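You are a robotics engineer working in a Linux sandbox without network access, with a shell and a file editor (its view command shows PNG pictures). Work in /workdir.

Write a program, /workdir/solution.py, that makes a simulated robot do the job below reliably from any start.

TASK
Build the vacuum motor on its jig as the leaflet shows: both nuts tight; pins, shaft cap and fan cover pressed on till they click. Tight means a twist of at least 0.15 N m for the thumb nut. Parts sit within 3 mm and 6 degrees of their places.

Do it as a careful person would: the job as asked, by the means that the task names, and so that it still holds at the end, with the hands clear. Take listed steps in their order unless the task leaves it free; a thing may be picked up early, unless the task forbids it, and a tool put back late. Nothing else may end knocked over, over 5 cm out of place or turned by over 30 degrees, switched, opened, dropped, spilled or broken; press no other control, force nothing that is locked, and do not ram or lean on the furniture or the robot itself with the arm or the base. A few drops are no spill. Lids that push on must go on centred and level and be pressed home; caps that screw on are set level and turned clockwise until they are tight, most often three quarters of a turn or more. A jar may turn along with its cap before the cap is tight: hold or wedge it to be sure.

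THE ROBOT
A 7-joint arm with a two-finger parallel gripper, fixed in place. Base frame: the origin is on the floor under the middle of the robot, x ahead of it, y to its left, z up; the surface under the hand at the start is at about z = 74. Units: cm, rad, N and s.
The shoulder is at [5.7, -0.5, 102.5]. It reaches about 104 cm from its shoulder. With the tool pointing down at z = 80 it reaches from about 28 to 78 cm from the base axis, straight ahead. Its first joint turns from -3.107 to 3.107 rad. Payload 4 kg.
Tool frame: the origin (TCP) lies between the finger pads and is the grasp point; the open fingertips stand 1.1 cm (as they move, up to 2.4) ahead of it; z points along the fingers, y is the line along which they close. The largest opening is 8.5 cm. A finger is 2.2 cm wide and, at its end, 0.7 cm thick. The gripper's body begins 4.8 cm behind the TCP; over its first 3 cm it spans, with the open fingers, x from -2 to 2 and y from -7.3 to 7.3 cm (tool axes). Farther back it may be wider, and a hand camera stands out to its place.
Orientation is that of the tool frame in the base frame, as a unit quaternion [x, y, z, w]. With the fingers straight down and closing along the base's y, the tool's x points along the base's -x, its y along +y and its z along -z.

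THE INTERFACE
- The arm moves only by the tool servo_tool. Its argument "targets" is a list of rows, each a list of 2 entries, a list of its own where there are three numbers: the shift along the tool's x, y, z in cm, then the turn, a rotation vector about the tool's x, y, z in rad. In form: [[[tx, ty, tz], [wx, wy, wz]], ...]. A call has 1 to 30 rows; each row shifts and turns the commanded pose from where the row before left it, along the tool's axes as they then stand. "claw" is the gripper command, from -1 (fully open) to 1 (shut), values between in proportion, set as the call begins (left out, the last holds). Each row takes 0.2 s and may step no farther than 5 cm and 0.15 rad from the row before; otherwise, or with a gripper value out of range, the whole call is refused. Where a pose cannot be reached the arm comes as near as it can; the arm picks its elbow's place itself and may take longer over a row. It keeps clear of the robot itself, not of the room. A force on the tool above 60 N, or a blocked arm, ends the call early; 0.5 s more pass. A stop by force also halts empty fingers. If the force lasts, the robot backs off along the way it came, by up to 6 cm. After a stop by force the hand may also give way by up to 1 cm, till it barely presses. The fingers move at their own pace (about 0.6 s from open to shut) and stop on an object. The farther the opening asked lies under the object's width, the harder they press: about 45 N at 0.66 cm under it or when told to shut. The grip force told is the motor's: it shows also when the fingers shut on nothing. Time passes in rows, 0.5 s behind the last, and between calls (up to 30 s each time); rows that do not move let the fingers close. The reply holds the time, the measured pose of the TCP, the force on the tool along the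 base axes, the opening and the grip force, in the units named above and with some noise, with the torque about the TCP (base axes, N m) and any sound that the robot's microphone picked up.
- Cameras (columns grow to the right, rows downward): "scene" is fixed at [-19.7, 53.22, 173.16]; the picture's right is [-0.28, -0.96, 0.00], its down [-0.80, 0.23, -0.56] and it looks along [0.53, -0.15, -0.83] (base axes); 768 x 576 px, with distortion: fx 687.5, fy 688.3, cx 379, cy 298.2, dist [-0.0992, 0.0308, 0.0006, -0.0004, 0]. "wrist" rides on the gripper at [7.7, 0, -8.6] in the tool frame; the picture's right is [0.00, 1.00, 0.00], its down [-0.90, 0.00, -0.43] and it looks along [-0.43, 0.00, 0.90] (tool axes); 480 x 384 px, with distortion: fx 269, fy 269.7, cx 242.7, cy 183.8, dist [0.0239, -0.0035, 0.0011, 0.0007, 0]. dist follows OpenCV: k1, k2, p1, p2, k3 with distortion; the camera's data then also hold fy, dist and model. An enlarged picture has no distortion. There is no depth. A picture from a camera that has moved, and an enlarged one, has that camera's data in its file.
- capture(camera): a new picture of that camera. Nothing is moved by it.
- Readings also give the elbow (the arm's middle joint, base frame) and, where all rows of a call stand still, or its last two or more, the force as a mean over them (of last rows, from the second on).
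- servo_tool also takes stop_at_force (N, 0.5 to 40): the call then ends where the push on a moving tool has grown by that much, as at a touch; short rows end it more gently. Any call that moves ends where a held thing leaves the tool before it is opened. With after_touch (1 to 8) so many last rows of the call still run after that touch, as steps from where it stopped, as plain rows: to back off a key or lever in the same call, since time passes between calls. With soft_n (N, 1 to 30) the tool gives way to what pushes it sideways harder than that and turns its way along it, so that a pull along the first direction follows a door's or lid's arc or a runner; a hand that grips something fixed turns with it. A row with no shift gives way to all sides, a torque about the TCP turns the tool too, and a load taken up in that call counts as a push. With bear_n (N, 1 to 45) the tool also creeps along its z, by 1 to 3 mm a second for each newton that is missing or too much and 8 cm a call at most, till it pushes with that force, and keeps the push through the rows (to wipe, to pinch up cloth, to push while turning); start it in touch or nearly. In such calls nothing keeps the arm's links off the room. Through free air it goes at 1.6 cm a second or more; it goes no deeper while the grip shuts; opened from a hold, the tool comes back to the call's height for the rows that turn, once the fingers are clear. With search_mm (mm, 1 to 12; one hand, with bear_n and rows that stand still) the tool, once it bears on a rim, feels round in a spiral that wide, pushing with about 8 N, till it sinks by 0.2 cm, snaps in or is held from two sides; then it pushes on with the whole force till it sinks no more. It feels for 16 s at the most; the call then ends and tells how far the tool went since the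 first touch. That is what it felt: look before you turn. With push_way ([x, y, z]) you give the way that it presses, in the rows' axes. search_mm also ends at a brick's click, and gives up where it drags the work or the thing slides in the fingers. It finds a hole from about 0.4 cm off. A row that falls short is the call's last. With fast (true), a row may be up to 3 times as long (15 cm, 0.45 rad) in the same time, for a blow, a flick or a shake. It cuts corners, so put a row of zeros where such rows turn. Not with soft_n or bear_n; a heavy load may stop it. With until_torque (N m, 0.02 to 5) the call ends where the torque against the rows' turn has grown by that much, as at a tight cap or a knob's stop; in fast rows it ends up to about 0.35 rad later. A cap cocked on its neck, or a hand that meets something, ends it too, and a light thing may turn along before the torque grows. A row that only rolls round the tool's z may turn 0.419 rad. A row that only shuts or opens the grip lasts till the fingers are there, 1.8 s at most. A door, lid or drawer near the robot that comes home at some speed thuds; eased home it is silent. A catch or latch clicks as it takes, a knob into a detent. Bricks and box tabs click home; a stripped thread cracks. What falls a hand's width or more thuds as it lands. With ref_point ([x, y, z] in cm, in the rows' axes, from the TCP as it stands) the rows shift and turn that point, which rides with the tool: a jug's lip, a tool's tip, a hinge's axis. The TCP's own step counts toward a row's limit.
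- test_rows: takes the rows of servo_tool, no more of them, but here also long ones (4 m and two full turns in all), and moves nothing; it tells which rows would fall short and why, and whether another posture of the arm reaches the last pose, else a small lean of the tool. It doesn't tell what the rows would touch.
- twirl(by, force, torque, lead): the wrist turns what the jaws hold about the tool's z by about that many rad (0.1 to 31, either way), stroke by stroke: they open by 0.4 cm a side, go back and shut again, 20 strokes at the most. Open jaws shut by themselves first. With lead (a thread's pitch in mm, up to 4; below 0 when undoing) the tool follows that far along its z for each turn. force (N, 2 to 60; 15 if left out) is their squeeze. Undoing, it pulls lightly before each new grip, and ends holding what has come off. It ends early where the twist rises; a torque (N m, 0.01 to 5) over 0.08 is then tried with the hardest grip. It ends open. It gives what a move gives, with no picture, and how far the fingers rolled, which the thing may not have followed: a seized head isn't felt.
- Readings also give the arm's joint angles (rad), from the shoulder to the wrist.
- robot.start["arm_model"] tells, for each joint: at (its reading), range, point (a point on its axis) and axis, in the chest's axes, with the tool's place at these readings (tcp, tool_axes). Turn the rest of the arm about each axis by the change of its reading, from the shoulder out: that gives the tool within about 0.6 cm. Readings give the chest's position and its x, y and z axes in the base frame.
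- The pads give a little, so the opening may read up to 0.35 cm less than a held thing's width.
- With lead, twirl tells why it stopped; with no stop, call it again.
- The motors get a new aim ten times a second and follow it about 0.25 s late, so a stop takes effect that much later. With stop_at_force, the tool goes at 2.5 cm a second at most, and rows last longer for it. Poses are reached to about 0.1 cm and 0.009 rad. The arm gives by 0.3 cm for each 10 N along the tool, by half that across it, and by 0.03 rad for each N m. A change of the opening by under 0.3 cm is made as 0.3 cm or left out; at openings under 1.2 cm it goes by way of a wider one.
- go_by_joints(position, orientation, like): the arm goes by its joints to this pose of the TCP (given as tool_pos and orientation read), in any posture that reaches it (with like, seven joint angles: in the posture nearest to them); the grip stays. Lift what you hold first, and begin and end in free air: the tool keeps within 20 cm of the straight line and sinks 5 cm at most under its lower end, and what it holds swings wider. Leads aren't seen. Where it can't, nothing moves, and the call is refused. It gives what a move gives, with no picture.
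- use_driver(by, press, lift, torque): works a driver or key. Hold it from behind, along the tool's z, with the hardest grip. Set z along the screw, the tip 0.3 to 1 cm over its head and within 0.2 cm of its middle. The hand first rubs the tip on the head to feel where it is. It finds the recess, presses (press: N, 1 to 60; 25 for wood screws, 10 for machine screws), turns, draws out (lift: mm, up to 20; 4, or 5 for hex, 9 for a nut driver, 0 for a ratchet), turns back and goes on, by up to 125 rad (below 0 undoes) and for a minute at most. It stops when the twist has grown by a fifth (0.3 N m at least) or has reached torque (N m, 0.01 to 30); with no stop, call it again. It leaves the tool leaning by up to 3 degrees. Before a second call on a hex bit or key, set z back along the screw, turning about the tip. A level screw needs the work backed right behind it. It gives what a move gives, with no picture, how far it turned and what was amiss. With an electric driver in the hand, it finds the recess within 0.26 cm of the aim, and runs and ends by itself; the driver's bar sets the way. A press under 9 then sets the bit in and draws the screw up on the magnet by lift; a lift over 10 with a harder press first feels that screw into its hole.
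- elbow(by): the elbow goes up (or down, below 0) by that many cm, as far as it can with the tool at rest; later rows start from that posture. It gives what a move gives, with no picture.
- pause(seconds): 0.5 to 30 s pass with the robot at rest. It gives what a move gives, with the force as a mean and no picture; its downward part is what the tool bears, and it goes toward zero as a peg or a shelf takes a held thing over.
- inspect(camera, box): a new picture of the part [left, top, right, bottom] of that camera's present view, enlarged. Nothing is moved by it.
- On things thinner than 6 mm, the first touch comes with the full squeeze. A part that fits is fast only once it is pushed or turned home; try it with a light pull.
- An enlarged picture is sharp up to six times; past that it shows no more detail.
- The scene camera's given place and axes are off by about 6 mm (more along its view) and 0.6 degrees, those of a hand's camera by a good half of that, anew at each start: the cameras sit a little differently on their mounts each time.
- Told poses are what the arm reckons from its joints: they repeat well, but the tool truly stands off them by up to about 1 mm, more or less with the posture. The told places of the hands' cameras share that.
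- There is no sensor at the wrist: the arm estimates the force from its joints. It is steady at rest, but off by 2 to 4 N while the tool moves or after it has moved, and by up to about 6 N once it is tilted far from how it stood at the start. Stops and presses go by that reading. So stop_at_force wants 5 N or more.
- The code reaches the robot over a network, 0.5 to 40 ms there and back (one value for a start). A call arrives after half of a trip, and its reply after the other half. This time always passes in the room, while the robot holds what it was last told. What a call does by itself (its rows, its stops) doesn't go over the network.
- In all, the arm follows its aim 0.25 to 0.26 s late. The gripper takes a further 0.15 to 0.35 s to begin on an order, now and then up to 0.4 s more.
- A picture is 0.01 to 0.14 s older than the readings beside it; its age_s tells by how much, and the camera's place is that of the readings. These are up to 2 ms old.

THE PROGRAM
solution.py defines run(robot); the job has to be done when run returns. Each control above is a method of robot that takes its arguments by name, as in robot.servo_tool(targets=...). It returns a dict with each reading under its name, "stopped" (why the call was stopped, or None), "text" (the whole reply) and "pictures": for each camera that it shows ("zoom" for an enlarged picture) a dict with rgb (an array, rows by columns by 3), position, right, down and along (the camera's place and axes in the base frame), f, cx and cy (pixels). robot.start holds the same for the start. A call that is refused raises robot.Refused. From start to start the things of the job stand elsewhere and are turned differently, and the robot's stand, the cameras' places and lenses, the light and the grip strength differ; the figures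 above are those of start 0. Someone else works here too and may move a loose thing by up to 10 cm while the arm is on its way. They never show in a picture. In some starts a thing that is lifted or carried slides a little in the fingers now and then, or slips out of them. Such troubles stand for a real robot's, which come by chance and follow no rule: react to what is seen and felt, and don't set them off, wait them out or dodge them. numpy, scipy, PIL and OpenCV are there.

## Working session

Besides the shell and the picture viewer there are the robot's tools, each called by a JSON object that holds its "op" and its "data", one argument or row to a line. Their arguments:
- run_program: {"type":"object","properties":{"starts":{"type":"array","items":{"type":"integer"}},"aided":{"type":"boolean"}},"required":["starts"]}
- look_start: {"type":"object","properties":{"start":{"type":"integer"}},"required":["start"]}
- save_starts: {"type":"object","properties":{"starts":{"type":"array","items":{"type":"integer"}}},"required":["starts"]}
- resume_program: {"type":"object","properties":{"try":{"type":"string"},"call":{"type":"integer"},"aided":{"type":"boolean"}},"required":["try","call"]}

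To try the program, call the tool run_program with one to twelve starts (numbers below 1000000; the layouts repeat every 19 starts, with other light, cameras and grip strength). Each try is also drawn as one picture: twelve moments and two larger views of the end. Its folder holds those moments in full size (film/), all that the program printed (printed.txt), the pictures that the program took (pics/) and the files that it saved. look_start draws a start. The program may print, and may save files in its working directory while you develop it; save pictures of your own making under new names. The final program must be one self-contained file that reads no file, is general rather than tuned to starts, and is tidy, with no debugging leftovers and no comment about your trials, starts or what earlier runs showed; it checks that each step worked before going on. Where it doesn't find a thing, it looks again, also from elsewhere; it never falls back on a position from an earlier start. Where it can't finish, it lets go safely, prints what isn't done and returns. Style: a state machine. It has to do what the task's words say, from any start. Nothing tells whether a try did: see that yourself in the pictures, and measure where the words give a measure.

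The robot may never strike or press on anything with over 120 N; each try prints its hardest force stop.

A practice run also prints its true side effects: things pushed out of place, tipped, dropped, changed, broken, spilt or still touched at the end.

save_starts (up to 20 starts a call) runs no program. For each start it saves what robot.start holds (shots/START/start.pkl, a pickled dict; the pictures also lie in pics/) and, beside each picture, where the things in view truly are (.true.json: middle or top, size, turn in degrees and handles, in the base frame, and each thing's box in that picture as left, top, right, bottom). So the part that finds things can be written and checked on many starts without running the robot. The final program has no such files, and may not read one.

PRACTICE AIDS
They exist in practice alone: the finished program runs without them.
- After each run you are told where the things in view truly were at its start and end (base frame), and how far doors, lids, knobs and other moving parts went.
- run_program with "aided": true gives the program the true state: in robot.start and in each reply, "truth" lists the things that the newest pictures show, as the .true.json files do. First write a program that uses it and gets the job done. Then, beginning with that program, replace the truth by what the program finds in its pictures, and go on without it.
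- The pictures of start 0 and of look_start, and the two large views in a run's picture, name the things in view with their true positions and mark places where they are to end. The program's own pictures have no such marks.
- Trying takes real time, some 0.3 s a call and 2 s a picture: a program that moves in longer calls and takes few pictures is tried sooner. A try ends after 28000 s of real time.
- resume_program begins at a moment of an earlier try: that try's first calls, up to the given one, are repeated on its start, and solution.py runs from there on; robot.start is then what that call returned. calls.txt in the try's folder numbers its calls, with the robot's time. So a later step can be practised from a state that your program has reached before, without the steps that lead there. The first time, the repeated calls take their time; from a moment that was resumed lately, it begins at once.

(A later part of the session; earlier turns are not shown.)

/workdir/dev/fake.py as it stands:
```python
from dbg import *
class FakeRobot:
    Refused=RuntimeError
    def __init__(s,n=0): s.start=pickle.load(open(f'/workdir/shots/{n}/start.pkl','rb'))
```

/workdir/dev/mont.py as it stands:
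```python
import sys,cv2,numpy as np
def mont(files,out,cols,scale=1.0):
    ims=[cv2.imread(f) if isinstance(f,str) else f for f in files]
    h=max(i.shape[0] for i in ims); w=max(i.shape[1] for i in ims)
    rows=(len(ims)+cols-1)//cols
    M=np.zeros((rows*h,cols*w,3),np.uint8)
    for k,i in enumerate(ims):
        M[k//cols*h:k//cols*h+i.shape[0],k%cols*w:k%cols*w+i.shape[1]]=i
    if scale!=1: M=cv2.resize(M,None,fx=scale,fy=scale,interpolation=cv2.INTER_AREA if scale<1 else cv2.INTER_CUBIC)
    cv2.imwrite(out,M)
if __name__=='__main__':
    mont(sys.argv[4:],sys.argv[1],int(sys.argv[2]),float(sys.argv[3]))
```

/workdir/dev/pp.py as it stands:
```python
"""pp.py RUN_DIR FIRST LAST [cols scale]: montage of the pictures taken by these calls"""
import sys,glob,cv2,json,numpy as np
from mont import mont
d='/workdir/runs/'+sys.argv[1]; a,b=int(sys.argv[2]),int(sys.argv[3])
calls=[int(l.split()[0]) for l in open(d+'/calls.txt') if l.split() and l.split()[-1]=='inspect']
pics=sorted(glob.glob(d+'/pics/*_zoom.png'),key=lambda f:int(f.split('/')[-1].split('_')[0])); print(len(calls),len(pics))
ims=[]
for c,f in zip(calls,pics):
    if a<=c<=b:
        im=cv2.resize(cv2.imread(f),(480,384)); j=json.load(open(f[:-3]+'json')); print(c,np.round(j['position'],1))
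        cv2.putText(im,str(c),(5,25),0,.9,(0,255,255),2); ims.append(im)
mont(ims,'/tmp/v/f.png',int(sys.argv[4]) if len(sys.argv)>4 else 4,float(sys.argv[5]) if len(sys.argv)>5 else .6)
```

View /workdir/runs/052_start127/film.png

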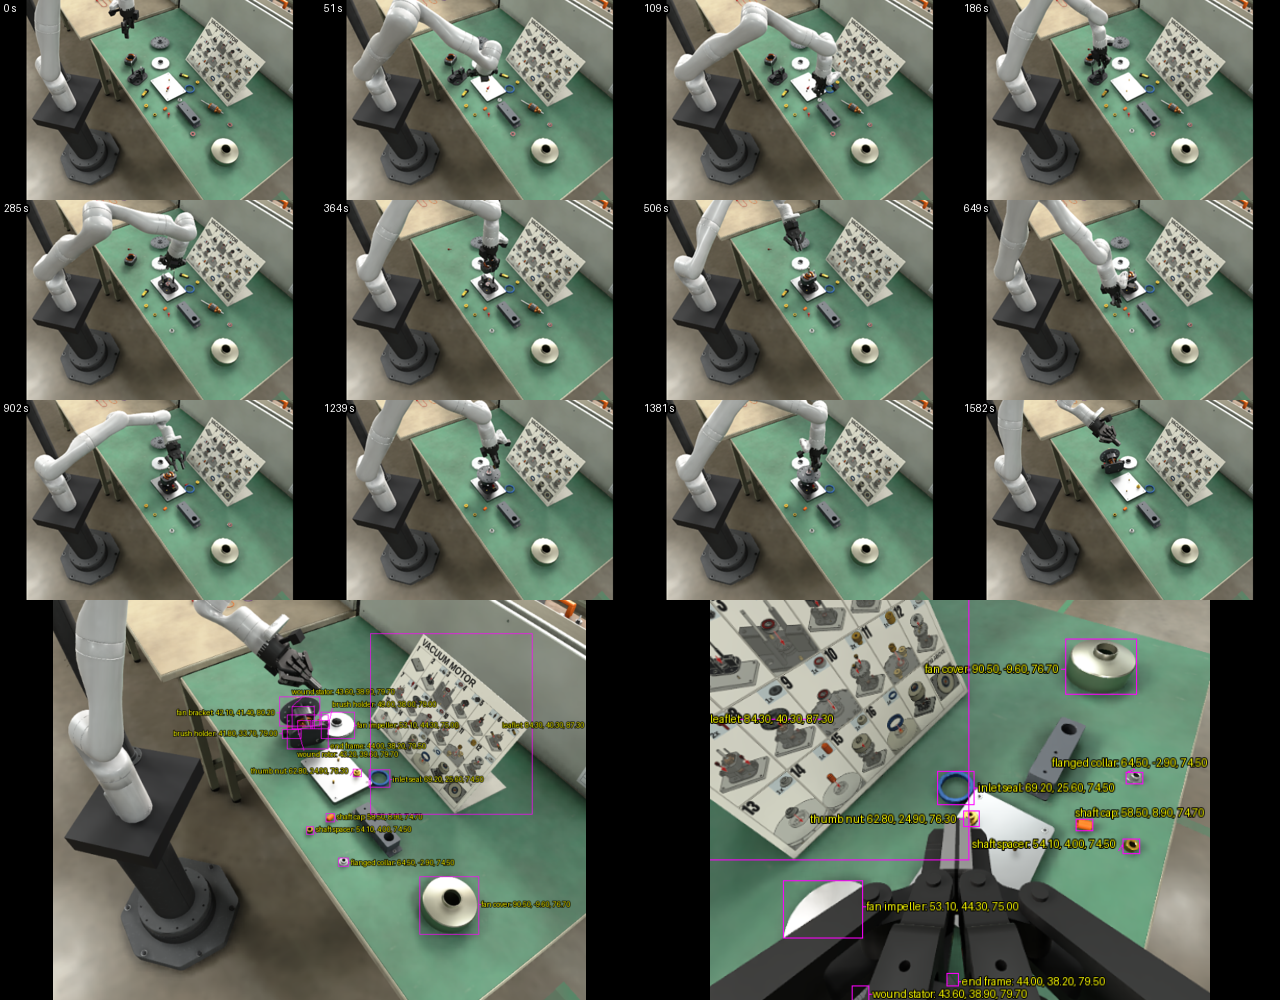

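View /workdir/runs/052_start131/film.png

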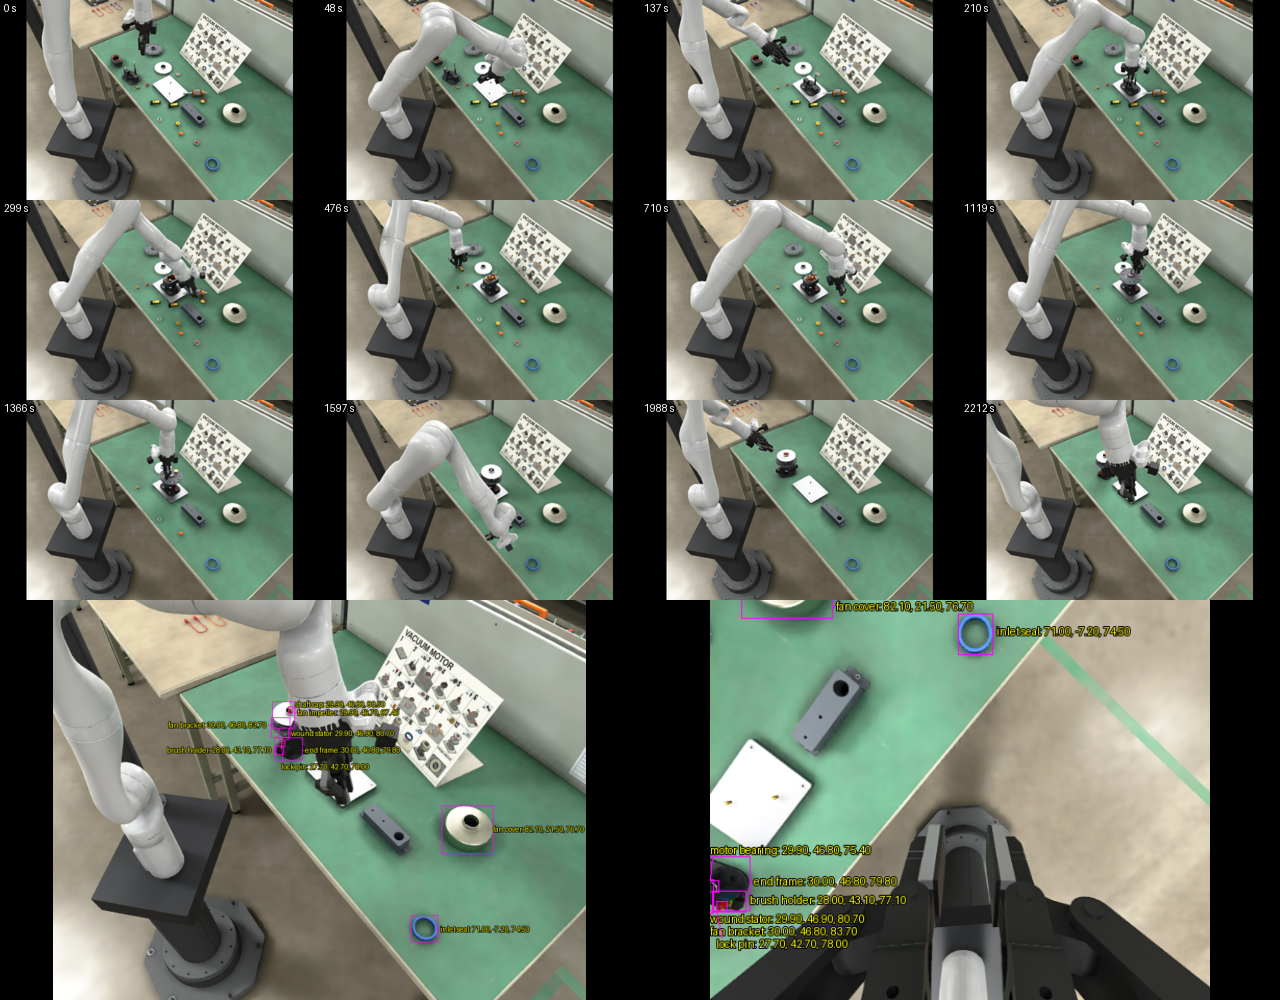

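```bash
cd /workdir; nproc; grep -n "isn't home" solution.py; grep -n -E "^(class |def |    def )" solution.py | sed -n '/class Job\|class Build\|class Motor/,$p' | head -90; sed -n '/def check(/,/def give_up\|^def run/p' solution.py | head -230
```

```text
2
2294:            raise Trouble(f"the {part.kind.name} isn't home")
2029:class Job:
2033:    def __init__(self, robot):
2043:    def run(self, state):
2056:    def base(self):
2062:    def place_of(self, step):
2066:    def target_for(self, part):
2077:    def righting(self, part):
2090:    def socket(self, kind):
2102:    def hinders(self, part):
2113:    def next_move(self, planner, target):
2122:    def blocker(self, target):
2140:    def lose(self, part):
2149:    def survey(self):
2171:    def choose(self):
2184:    def locate(self):
2192:    def search(self):
2208:    def plan(self):
2221:    def grasp(self):
2230:    def carry(self):
2253:    def insert(self):
2259:    def release(self):
2275:    def check(self):
2297:    def follow(self, motion):
2305:    def press(self):
2311:    def accept(self):
2322:    def recover(self):
2343:    def retrace(self):
2355:    def put_down(self):
2379:    def give_up(self):
2384:def run(robot):
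    def check(self):
        """Looks at how the part sits, and goes on, presses it, or takes it up again."""
        part, move, step = self.part, self.move, self.move.target.step
        motion, place = self.worker.examine(part, move.goal, move.target, self.base)
        if place is None:
            self.setbacks += 1
            return self.lose(part)
        part.pose = inverse(motion) @ place
        if not step:
            part.pose = shift(z=max(move.goal[2, 3] - place[2, 3], 0.0)) @ place
            return self.plan
        height, aside, tilt = offsets(part.pose @ pose(part.kind.middle), move.goal @ pose(part.kind.middle), step.way)
        self.follow(motion)
        pressed = step.finish in ("press", "click") and self.presses < MOST_PRESSES and (not self.fast or height > 0.2)
        if aside > 0.3 + 0.05 * height * pressed or tilt > (0.16 if pressed else 0.09):
            raise Trouble(f"the {part.kind.name} sits askew")
        if pressed:
            return self.press
        if height > (0.28 if self.fast or not step.finish else 0.15) or (step.finish == "screw" and not self.fast):
            raise Trouble(f"the {part.kind.name} isn't home")
        return self.accept

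    def follow(self, motion):
        """Takes over how far the work has shifted and turned within its play on the jig."""
        if self.bench.built:
            motion = shift(*motion[:2, 3]) @ spin(Z, heading(motion[:3, 0]))
            for thing in self.bench.built + [self.part]:
                thing.pose = motion @ thing.pose
            self.move.goal = motion @ self.move.goal

    def press(self):
        clicks, self.presses = self.todo[0].finish == "click", self.presses + 1
        self.fast = self.worker.press(self.part, self.move.goal, clicks, self.presses > 1)
        self.fast = self.fast or (clicks and self.arm.clicks > self.clicks)
        return self.check

    def accept(self):
        bench, part, step = self.bench, self.part, self.todo.pop(0)
        off = inverse(self.move.goal) @ part.pose
        part.pose = self.move.goal @ (UPRIGHT if bench.built else shift(*off[:2, 3]) @ spin(Z, heading(off[:3, 0])))
        bench.loose.remove(part)
        bench.built.append(part)
        bench.shunned.clear()
        self.setbacks = self.moves = self.searches = 0
        print(f"{step.name}: done")
        return self.choose

    def recover(self):
        """Gets the hand clear after a setback, and settles where to go on from."""
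        arm, move, part = self.arm, self.move, self.part
        if move and not isinstance(self.trouble, Dropped):
            self.bench.shunned.append(arm.pose)
        if arm.held:
            height, aside, _ = offsets(part.pose, move.goal, move.target.way)
            if aside < 1.5 and height < move.target.entry + 1.0:
                back = move.goal[:3, :3] @ move.target.way * (move.target.entry + 1.5 - height)
                arm.move(pose(back) @ arm.aim, within=1.0, pace=1.0)
            again = move.target.entry and self.setbacks % 3 and self.setbacks < MOST_SETBACKS
            return self.carry if again and not isinstance(self.trouble, BadHold) else self.put_down
        if isinstance(self.trouble, Dropped):
            self.worker.shed(move.grasp)
        arm.rise(4.0)
        if self.setbacks >= MOST_SETBACKS or isinstance(self.trouble, Ruined):
            return self.give_up
        if not self.surveyed:
            return self.survey
        return self.retrace if isinstance(self.trouble, Dropped) else self.choose

    def retrace(self):
        """Looks for a part that has slipped out: at its goal or where it came from if it was over either."""
        part, move = self.part, self.move
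        self.bench.ghosts.clear()
        if move.target.entry and offsets(part.pose, move.goal, move.target.way)[1] < 2.5:
            return self.check
        if np.linalg.norm((part.pose - move.origin)[:2, 3]) > 2.5:
            return self.lose(part)
        part.pose = move.origin
        self.bench.tumbled.add(part)
        return self.locate

    def put_down(self):
        """Sets the held part down where it can be taken afresh; where no such place can be reached, straight down."""
        bench, part = self.bench, self.part
        held = Grasp(self.move.grasp.grip, inverse(part.pose) @ self.arm.pose, 0.0)
        targets = ([self.socket(part.kind)] if part.kind in (ROTOR, PIN) else []) + [
            on_the_mat(bench, part, rest @ own_turn) for rest in (UPRIGHT, LYING)
            if part.kind.rests_as(rest)
            for own_turn in (turns_of(0.0, np.pi / 6) if abs(rest[2, 2]) < 0.5 else [UPRIGHT])]
        others = bench.things(but=part)
        moves = [move for target in targets if (move := Planner(bench, part, others).best(target, held))]
        self.set_downs += 1
        if moves and self.set_downs < 3:
            move = self.move = min(moves, key=lambda move: move.cost)
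            bench.travel(self.worker.tool_for(move.target, move.goal, move.target.entry + 3.0))
            self.worker.insert(move.target, move.goal)
            place = move.goal
        else:
            self.arm.feel(-Z * (self.arm.pose[2, 3] - bench.floor), 8)
            place = part.pose
        self.worker.let_go(held)
        part.pose = place
        bench.tumbled.add(part)
        return self.give_up if self.setbacks >= MOST_SETBACKS else self.choose

    def give_up(self):
```

```bash
cd /workdir; awk '$2>1600 && $2<1830' runs/052_start131/calls.txt | cut -c1-60 | awk '{printf "%s:%s:%s  ", $1,$2,$4}'; echo; cd dev; ./py pp.py 052_start127 645 708 6 0.4 && cp /tmp/v/f.png /tmp/v/f127.png; for r in ../runs/0*_start*; do :; done; ls -d ../runs/* | sed 's/.*runs\///; s/_start.*//' | uniq -c | tail -22 | tr '\n' ' '
```

```text
675:1600.5:servo_tool  676:1601.8:servo_tool  677:1602.9:servo_tool  678:1602.9:inspect  679:1603.9:servo_tool  680:1608.9:servo_tool  681:1608.9:inspect  682:1610.1:servo_tool  683:1611.2:servo_tool  684:1612.5:servo_tool  685:1614.0:servo_tool  686:1615.3:servo_tool  687:1616.7:servo_tool  688:1622.9:go_by_joints  689:1622.9:inspect  690:1627.2:servo_tool  691:1628.3:servo_tool  692:1628.3:inspect  693:1630.1:servo_tool  694:1631.4:servo_tool  695:1632.5:servo_tool  696:1632.5:inspect  697:1633.5:servo_tool  698:1636.7:servo_tool  699:1636.7:inspect  700:1636.8:inspect  701:1638.3:servo_tool  702:1639.4:servo_tool  703:1640.9:servo_tool  704:1641.8:servo_tool  705:1643.1:servo_tool  706:1644.5:servo_tool  707:1644.5:inspect  708:1647.7:servo_tool  709:1647.7:inspect  710:1650.3:servo_tool  711:1652.8:servo_tool  712:1654.9:servo_tool  713:1656.0:servo_tool  714:1657.9:servo_tool  715:1659.2:servo_tool  716:1660.5:servo_tool  717:1661.8:servo_tool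  718:1663.1:servo_tool  719:1664.4:servo_tool  720:1665.7:servo_tool  721:1667.2:servo_tool  722:1668.5:servo_tool  723:1669.7:servo_tool  724:1671.2:servo_tool  725:1671.2:inspect  726:1674.4:servo_tool  727:1674.4:inspect  728:1676.9:servo_tool  729:1681.3:servo_tool  730:1683.3:servo_tool  731:1684.4:servo_tool  732:1686.3:servo_tool  733:1687.7:servo_tool  734:1689.0:servo_tool  735:1690.3:servo_tool  736:1691.6:servo_tool  737:1692.9:servo_tool  738:1694.2:servo_tool  739:1695.5:servo_tool  740:1696.8:servo_tool  741:1698.1:servo_tool  742:1699.4:servo_tool  743:1700.7:servo_tool  744:1702.8:servo_tool  745:1703.9:servo_tool  746:1705.0:servo_tool  747:1708.8:go_by_joints  748:1708.8:inspect  749:1712.0:servo_tool  750:1712.0:inspect  751:1714.7:servo_tool  752:1717.3:go_by_joints  753:1720.5:go_by_joints  754:1722.5:servo_tool  755:1723.6:servo_tool  756:1725.5:servo_tool  757:1726.8:servo_tool  758:1728.2:servo_tool  759:1729.5:servo_tool  760:1730.8:servo_tool  761:1732.1:servo_tool  762:1733.4:servo_tool  763:1734.7:servo_tool  764:1736.0:servo_tool  765:1737.3:servo_tool  766:1738.7:servo_tool  767:1740.0:servo_tool  768:1741.3:servo_tool  769:1743.7:servo_tool  770:1745.1:servo_tool  771:1746.2:servo_tool  772:1747.8:servo_tool  773:1747.8:inspect  774:1751.0:servo_tool  775:1751.0:inspect  776:1753.5:servo_tool  777:1758.0:servo_tool  778:1760.0:servo_tool  779:1761.1:servo_tool  780:1762.8:servo_tool  781:1764.1:servo_tool  782:1765.4:servo_tool  783:1766.7:servo_tool  784:1768.0:servo_tool  785:1769.3:servo_tool  786:1770.6:servo_tool  787:1771.9:servo_tool  788:1773.2:servo_tool  789:1774.5:servo_tool  790:1775.9:servo_tool  791:1777.2:servo_tool  792:1778.5:servo_tool  793:1780.8:servo_tool  794:1781.9:servo_tool  795:1783.0:servo_tool  796:1785.8:servo_tool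  797:1785.8:inspect  798:1788.9:servo_tool  799:1789.0:inspect  800:1790.6:servo_tool  801:1796.8:go_by_joints  802:1796.8:inspect  803:1827.9:servo_tool  
187 187
648 [ 54.4  14.3 102.3]
651 [49.7 41.  98.2]
657 [ 59.4  26.6 106.8]
660 [ 65.   32.2 101.5]
664 [64.9 32.2 97.5]
667 [ 66.4  30.6 101.4]
672 [ 36.   43.7 112. ]
673 [ 36.   43.7 112. ]
675 [ 42.   38.9 111.2]
676 [ 42.   38.9 111.2]
679 [48.5  8.3 95.3]
682 [55.8 10.  90.1]
686 [55.8 10.1 86.1]
689 [ 66.3  30.7 101.3]
690 [ 66.3  30.7 101.3]
700 [ 54.2  14.  101.7]
706 [ 45.9  30.1 101.7]
      2 031       4 032       1 033       5 034       2 035       1 036       5 037       5 038       6 039       6 040       6 041       1 042       1 043       1 044       1 045       6 046       6 047       1 048       6 049       6 050       6 051       6 052 
```

View /tmp/v/f127.png

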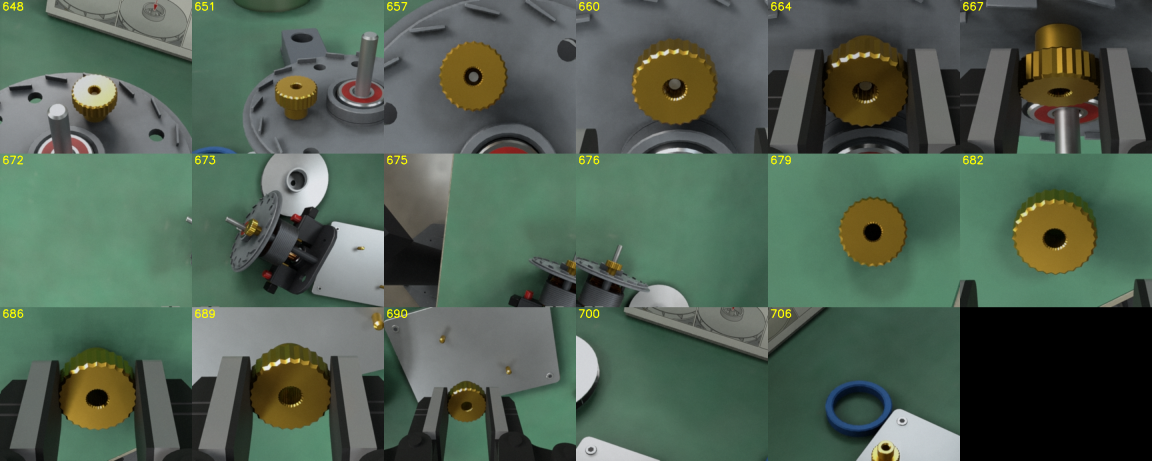

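```bash
cd /workdir; grep -n "MOST_PRESSES" solution.py; sed -n '/^class Worker/,/^class Job/p' solution.py | awk '/    def (screw|press|let_go)\(/{p=1} /    def /&&!/def (screw|press|let_go)\(/{p=0} p'; sed -n 2029,2055p solution.py; sed -n 2221,2274p solution.py; sed -n 2379,2386p solution.py; for d in runs/048_* runs/045_* runs/044_* runs/043_* runs/036_* runs/035_* runs/033_* runs/031_*; do echo $d $(stat -c %y $d/solution.py | cut -c12-19) $(stat -c %y $d/film | cut -c12-19) $(wc -l < $d/calls.txt); done; grep -n "twirl" runs/052_start12[789]/calls.txt | tr '\n' ' '
```

```text
2022:MOST_SETBACKS, MOST_MOVES, MOST_PRESSES, MOST_SEARCHES = 10, 26, 4, 30
2288:        pressed = step.finish in ("press", "click") and self.presses < MOST_PRESSES and (not self.fast or height > 0.2)
    def let_go(self, grasp):
        """Opens the fingers a little, and farther for as long as they still press, and draws them back."""
        arm = self.arm
        arm.open_to(max(grasp.let_go, arm.opening + 0.4))
        for _ in range(4):
            if arm.reply["grip_force"] > 5:
                arm.open_to(arm.opening + 0.6)
        arm.move(raised(arm.aim, 4.0), within=1.0, pace=1.5)

    def screw(self, goal):
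        """Takes the nut that stands on its rod afresh from straight above and runs it down; tells whether it is
        tight, so that a second try turns it no farther."""
        arm = self.arm
        arm.open_to(self.grip.width + 0.9)
        point = goal[:3, 3] + Z * (NUT_WAIST + tip_of(self.grip.width))

    def press(self, thing, goal, clicks, again):
        """Presses the part down with the fingertips, harder and harder, till it clicks or sits and sinks no more;
        tells whether it did."""
        arm, heard, (tool, opening) = self.arm, self.arm.clicks, self.pressing_pose(thing, goal, again)
        over = max(thing.pose[2, 3] - goal[2, 3], 0) + 0.7
        arm.open_to(opening)
        self.bench.travel(shift(z=over + 4) @ tool)
        arm.move(shift(z=over + 0.7) @ tool, stop_at_force=10)
        arm.move(shift(z=over) @ tool, pace=0.4, stop_at_force=10)
        arm.feel(-Z * (over + 0.4), 8, 0.3)
        heights, pushed = [np.inf, np.inf], np.zeros(3)
        for _ in range(18 + int(over / 0.3)):
            off, force = arm.pose[:3, 3] - tool[:3, 3], np.array(arm.reply["wrist_force"])
            heights.append(off[2])
            seated = not clicks and heights[-1] < 0.22 and heights[-3] - heights[-1] < 0.06
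            if seated or arm.clicks > heard or force[2] > HARDEST_PRESS:
                break
            way = (0.015 * force - 0.5 * off) * [1, 1, 0] - 0.3 * Z
            if arm.creep(way)["stopped"]:
                pushed = np.zeros(3)
                break
            pushed = pushed + way
        arm.creep(0.6 * Z - pushed, 0.5)
        if thing.kind is not BEARING:
            arm.open_to(opening + 0.6)
        arm.rise(3.0 + over)
        return seated or arm.clicks > heard

class Job:
    """The state machine. Each state is a method that does its part and returns the next state; where something
    goes wrong, it raises Trouble, which leads to the state recover."""

    def __init__(self, robot):
        self.robot, self.arm = robot, Arm(robot)
        self.bench = Bench(self.arm)
        self.worker = Worker(self.arm, self.bench)
        self.todo = list(STEPS)
        self.in_the_way = []
        self.part = self.move = self.lost = self.trouble = None
        self.setbacks = self.moves = self.searches = self.presses = self.set_downs = self.clicks = 0
        self.surveyed = self.fast = False

    def run(self, state):
        while state:
            try:
                state = state()
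            except (Trouble, self.robot.Refused, ArithmeticError, LookupError, ValueError, cv2.error) as trouble:
                print(f"{self.todo[0].name}: {trouble}")
                self.trouble, self.setbacks = trouble, self.setbacks + 1
                state = self.recover if self.setbacks < MOST_SETBACKS + 3 else None
        print("Not done: " + ", ".join(step.name for step in self.todo) if self.todo else "The motor is built.")

    # ------------------------------------------------------------ what the states go by

    @property
    def grasp(self):
        move = self.move
        self.worker.take(self.part, move.grasp)
        height, aside, _ = offsets(self.part.pose, move.goal, move.target.way)
        if move.target.step and aside < 0.3 and -0.5 < height < move.target.entry - 0.3:
            return self.insert
        self.worker.lift()
        return self.carry

    def carry(self):
        """Takes the part over its goal, and looks there at both."""
        arm, bench, worker = self.arm, self.bench, self.worker
        for _ in range(3):
            move = self.move
            bench.travel(worker.hover(move.target, move.goal))
            borne, slid = worker.look_in_hand(self.part)
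            if borne < LIKELY:
                raise BadHold(f"the {self.part.kind.name} doesn't show as it was taken")
            if not slid:
                break
            held = Grasp(move.grasp.grip, inverse(self.part.pose) @ arm.pose, 0.0)
            other = Planner(bench, self.part, bench.things(but=self.part)).best(move.target, held)
            if other is None:
                raise BadHold(f"the {self.part.kind.name} has slid too far in the fingers")
            move.grasp, move.goal = held, other.goal
        near = worker.tool_for(move.target, move.goal, move.target.entry + 2.0)
        if apart(arm.pose, near) > 1.0:
            bench.travel(near)
        if move.target.entry:
            move.sighted, _ = worker.sight(self.base, [arm.picture(Assembly(self.base).skin)])
        return self.insert

    def insert(self):
        move = self.move
        if not self.worker.insert(move.target, move.sighted @ move.goal):
            raise Trouble(f"the {self.part.kind.name} doesn't go in" if move.target.entry else "the place isn't free")
        return self.release

    def release(self):
        step = self.move.target.step
        if step and step.finish == "screw":
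            self.fast = self.worker.screw(self.move.sighted @ self.move.goal)
            self.arm.rise(5.0)
        else:
            self.worker.let_go(self.move.grasp)
        if self.move.target.entry:
            return self.check
        self.part.pose, gap = shift(z=-self.move.target.gap) @ self.move.goal, self.move.target.gap
        if gap or min(abs(rest[2, 2] - self.part.pose[2, 2]) for rest in (UPRIGHT, self.part.kind.rests[0])) > 0.02:
            self.bench.tumbled.add(self.part)
        if self.part in self.in_the_way:
            self.in_the_way.remove(self.part)
        return self.choose

    def give_up(self):
        self.arm.rise(6.0)
        return None


def run(robot):
    job = Job(robot)
    job.run(job.survey)
runs/048_start104 07:42:26 07:46:20 48
runs/045_start50 02:50:57 03:31:26 800
runs/044_start100 02:50:20 02:50:41 199
runs/043_start100 02:46:20 02:49:49 189
runs/036_start19 17:20:49 17:21:50 68
runs/035_start0 17:18:59 17:19:55 45
runs/035_start19 17:18:59 17:19:59 55
runs/033_start20 15:39:58 15:40:34 57
runs/031_start0 14:27:29 14:30:47 90
runs/031_start5 14:27:29 14:34:09 187
runs/052_start127/calls.txt:636:636 1309.7 s twirl runs/052_start127/calls.txt:638:638 1381.3 s twirl runs/052_start127/calls.txt:640:640 1453.2 s twirl runs/052_start127/calls.txt:642:642 1455.5 s twirl runs/052_start127/calls.txt:697:697 1555.9 s twirl runs/052_start128/calls.txt:584:584 1112.6 s twirl runs/052_start128/calls.txt:586:586 1184.6 s twirl runs/052_start128/calls.txt:588:588 1234.4 s twirl runs/052_start128/calls.txt:590:590 1246.9 s twirl runs/052_start128/calls.txt:619:619 1362.7 s twirl runs/052_start128/calls.txt:621:621 1435.1 s twirl runs/052_start128/calls.txt:623:623 1475.7 s twirl runs/052_start128/calls.txt:625:625 1488.1 s twirl runs/052_start129/calls.txt:571:571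 1126.7 s twirl runs/052_start129/calls.txt:573:573 1198.6 s twirl runs/052_start129/calls.txt:575:575 1240.3 s twirl runs/052_start129/calls.txt:577:577 1261.8 s twirl runs/052_start129/calls.txt:606:606 1374.5 s twirl runs/052_start129/calls.txt:608:608 1446.3 s twirl runs/052_start129/calls.txt:610:610 1487.0 s twirl runs/052_start129/calls.txt:612:612 1499.2 s twirl 
```

```bash
cd /workdir/dev; ./py pp.py 052_start131 696 802 6 0.4
```

```text
269 269
696 [70.7  0.1 85.8]
699 [ 51.8  40.5 103.8]
700 [ 51.8  40.5 103.8]
707 [ 51.   39.  109.8]
709 [ 36.6  34.9 108.2]
725 [ 51.   39.  109.7]
727 [ 36.8  34.9 108.2]
748 [ 51.   39.  109.8]
750 [ 36.7  34.9 108.2]
773 [ 51.   39.  109.8]
775 [ 36.7  34.9 108.2]
797 [ 50.9  38.9 109.7]
799 [ 36.7  34.9 108.1]
802 [ 42.7  31.8 109.9]
```

View /tmp/v/f.png

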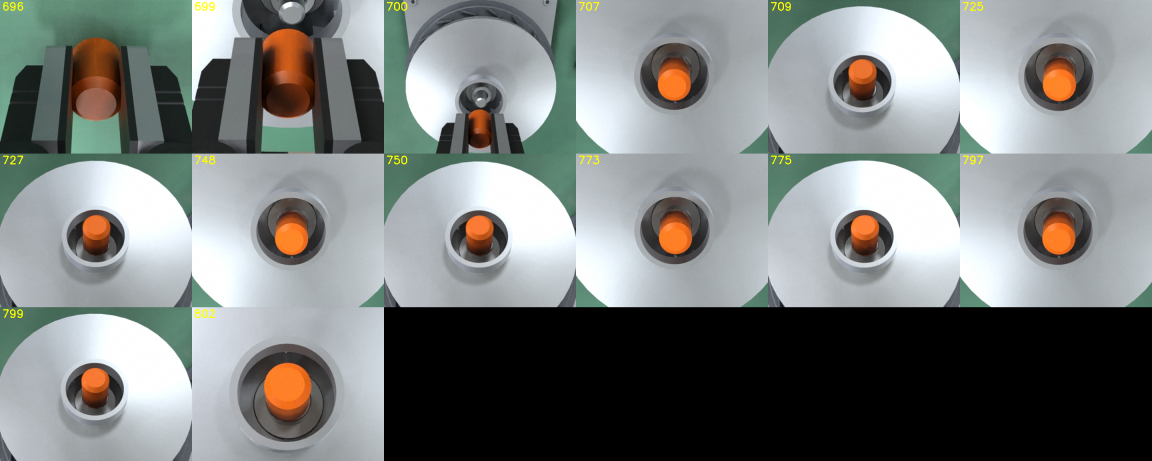

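```bash
cd /workdir; sed -n '/    def screw(self, goal)/,/    def pressing_pose/p' solution.py; sed -n 2171,2220p solution.py; grep -n "class Ruined" -A3 solution.py; grep -n "raise Ruined" solution.py; grep -n '"screw"' solution.py; grep -ln "isn't home" dev/m*.py; ls dev | grep -i dry; sed -n 1,70p dev/dry.py
```

```text
    def screw(self, goal):
        """Takes the nut that stands on its rod afresh from straight above and runs it down; tells whether it is
        tight, so that a second try turns it no farther."""
        arm = self.arm
        arm.open_to(self.grip.width + 0.9)
        point = goal[:3, 3] + Z * (NUT_WAIST + tip_of(self.grip.width))

        def set_tips(above):
            tool = pose(point + Z * above, between(arm.aim[:3, 2], -Z) @ arm.aim[:3, :3])
            arm.move(tool, 0.12 + above, 0.4, stop_at_force=12)
            return apart(arm.pose, tool) < 0.5 and not arm.fell_short

        set_tips(1.0)
        for _ in range(7):
            if not set_tips(0.0):
                break
            reply = arm.note(arm.robot.twirl(by=31.0, lead=NUT_LEAD, torque=NUT_TORQUE))
            if "torque" in (reply["stopped"] or "") and reply["fingers rolled"] < 0.5:
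                return True
            if arm.opening < self.grip.width / 2:
                break
        return False

    def pressing_pose(self, thing, goal, again):
    def choose(self):
        """Settles which part is handled next."""
        bench, self.move = self.bench, None
        if not self.todo:
            return None
        self.in_the_way = [part for part in self.in_the_way if part in bench.loose]
        place = self.place_of(self.todo[0])
        parts = self.in_the_way[-1:] or [part for part in bench.loose if part.kind is self.todo[0].kind]
        if not parts:
            return self.search
        self.part = self.part if self.part in parts else min(parts, key=lambda part: apart(part.pose, place))
        return self.locate

    def locate(self):
        self.bench.merits.pop(self.part, None)
        if not self.worker.locate(self.part):
            self.bench.ghosts.append(self.part)
            return self.lose(self.part)
        self.lost = None
        return self.plan

    def search(self):
        """Looks for a part that has gone: round where it was last, from several sides, then all over the bench."""
        bench, known, self.searches = self.bench, list(self.bench.loose), self.searches + 1
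        if self.searches > MOST_SEARCHES:
            return self.give_up
        kind = self.lost.kind if self.lost else self.todo[0].kind
        count = bench.missing.count(kind)
        for _ in bench.comb(kind, self.lost and self.lost.middle, 0.16 * (self.setbacks % 3)):
            if bench.missing.count(kind) < count:
                found = [part for part in bench.loose if part not in known]
                self.in_the_way += [part for part in found if not bench.built and self.hinders(part)]
                return self.choose
        bench.ghosts.clear()
        self.lost = self.lost if kind is self.todo[0].kind else None
        raise Trouble(f"the {kind.name} doesn't show anywhere")

    def plan(self):
        """Plans the part's next move: straight on, by way of a handier place, or after a neighbour has made room."""
        part, self.moves = self.part, self.moves + 1
        if self.moves > MOST_MOVES + 3 * len(self.bench.loose) * (not self.bench.built):
            return self.give_up
        target = self.target_for(part)
        move = self.next_move(Planner(self.bench, part, self.bench.things(but=part)), target)
        if move is None:
            self.in_the_way.append(self.blocker(target))
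            return self.choose
        self.move, self.presses, self.set_downs, self.fast, self.clicks = move, 0, 0, False, self.arm.clicks
        return self.grasp

1723:class Ruined(Trouble):
1724-    """The work is no longer on its jig."""
1725-
1726-
1984:            raise Ruined(f"neither the {thing.kind.name} shows nor what it was put on")
1858:        finished_later = target.step and target.step.finish in ("press", "screw")
1993:    finish: what makes it fast: "press", "click" (pressed till it clicks) or "screw".
2013:    Step("first thumb nut", NUT, shift(*ROD, 10.29), 1.4, 0.9, 0.2, finish="screw"),
2014:    Step("second thumb nut", NUT, shift(*-ROD, 10.29), 1.4, 0.9, 0.2, finish="screw"),
2261:        if step and step.finish == "screw":
2293:        if height > (0.28 if self.fast or not step.finish else 0.15) or (step.finish == "screw" and not self.fast):
dev/mb_job.py
dry.py
dry2.py
"""kinematic dry run of the state machine on the old surveyed benches"""
from fake import *
import m9_plan, cProfile, pstats
class DryArm(Arm):
    def go(s,T):
        if s.held: s.held.pose=T@inverse(s.pose)@s.held.pose
        s.pose=s.aim=T; s.joints=joints_for(T); s.clicks+=1
        if slack(s.joints)<-.02: s.bad.append(round(slack(s.joints),2))
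    def run(s,path,rest=1,**k): s.go(path[-1]); s.rows+=len(path)
    def swing(s,goal,j): s.go(goal[-1]); s.swings+=1
    def open_to(s,o): s.held=None; s.opening=o if o else getattr(s,'w',0)
    def picture(s,*a,**k): return type('P',(),{'eye':s.pose@s.mount})
    def bear(s,*a,**k): pass
    def creep(s,way,pace=0): s.go(pose(way*.3)@s.pose); return {'stopped':None}
MA.fit=MA.coloured_fit=lambda thing,*a,**k:(thing.pose,.9)
MA.traced=lambda t,*a:t.kind
tk=Worker.take
def take(w,t,g): w.arm.w=g.grip.width; tk(w,t,g)
Worker.take=take; Worker.screw=lambda w,g:(setattr(w.arm,'held',None),True)[1]
def ex(w,thing,goal,target,base):
    o=w.bench.outlooks(thing); w.bench.travel(min(o,key=lambda l:l[0])[2]); return np.eye(4),goal
Worker.examine=ex
def dry(s,jiggle=0):
    R=FakeRobot(s); job=Job(R); arm=job.arm; arm.__class__=DryArm; arm.rows=arm.swings=0; arm.bad=[]
    b=pickle.load(open(f'/workdir/dev/benches/{s}.pkl','rb')); b.arm=arm; job.bench=job.worker.bench=b
    for a,v in (('merits',{}),('tumbled',set()),('ghosts',[]),('shunned',[]),('built',[])): setattr(b,a,v)
    b.floor=74.0; b.jig.pose[2,3]=74.0; b.stand.pose[2,3]=74.0
    for t in b.loose:
        low=t.skin[:,2].min(); z=min((74.0,75.5,75.0),key=lambda z:abs(z-low)); t.pose=shift(z=z-low)@t.pose
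    t0=time.process_time(); out=[]
    job.in_the_way=[p for p in b.loose if job.hinders(p)]; job.surveyed=True
    out.append('missing %s way %s'%([k.name for k in b.missing],[p.kind.name for p in job.in_the_way]))
    MJ.print=lambda x:(None if x.endswith('done') else out.append(x))
    pl=Job.plan
    def plan():
        t=time.process_time(); r=pl(job); m=job.move
        if r==job.grasp and (m.cost>1.8 and m.target.step or not m.target.step and m.thing.kind not in(CAP,PIN,ROTOR) or m.grasp.cost>1.0 or time.process_time()-t>25):
            T=m.thing.pose@m.grasp.tool; G=m.goal@m.grasp.tool
            out.append('%s->%s c%.1f g%.2f w%.1f/%.1f t%.0f/%.0f cpu%.0f'%(m.thing.kind.name,'work' if m.target.step else 'socket' if m.target.entry else 'mat',m.cost,m.grasp.cost,m.grasp.grip.width,m.grasp.opening,*[np.degrees(np.arccos(-A[2,2].clip(-1,1))) for A in (T,G)],time.process_time()-t))
        return r
    job.plan=plan
    job.search=lambda:out.append('SEARCH '+job.todo[0].name)
    job.run(job.choose)
    print(s,'cpu %.0f'%(time.process_time()-t0),'bad',arm.bad,' | '.join(out),flush=True)
if __name__=='__main__':
    if sys.argv[1]=='p':
        cProfile.run('dry(%s)'%sys.argv[2],'/tmp/prof'); pstats.Stats('/tmp/prof').sort_stats('cumtime').print_stats(32)
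    else:
        for s in map(int,sys.argv[1:]): dry(s)
```

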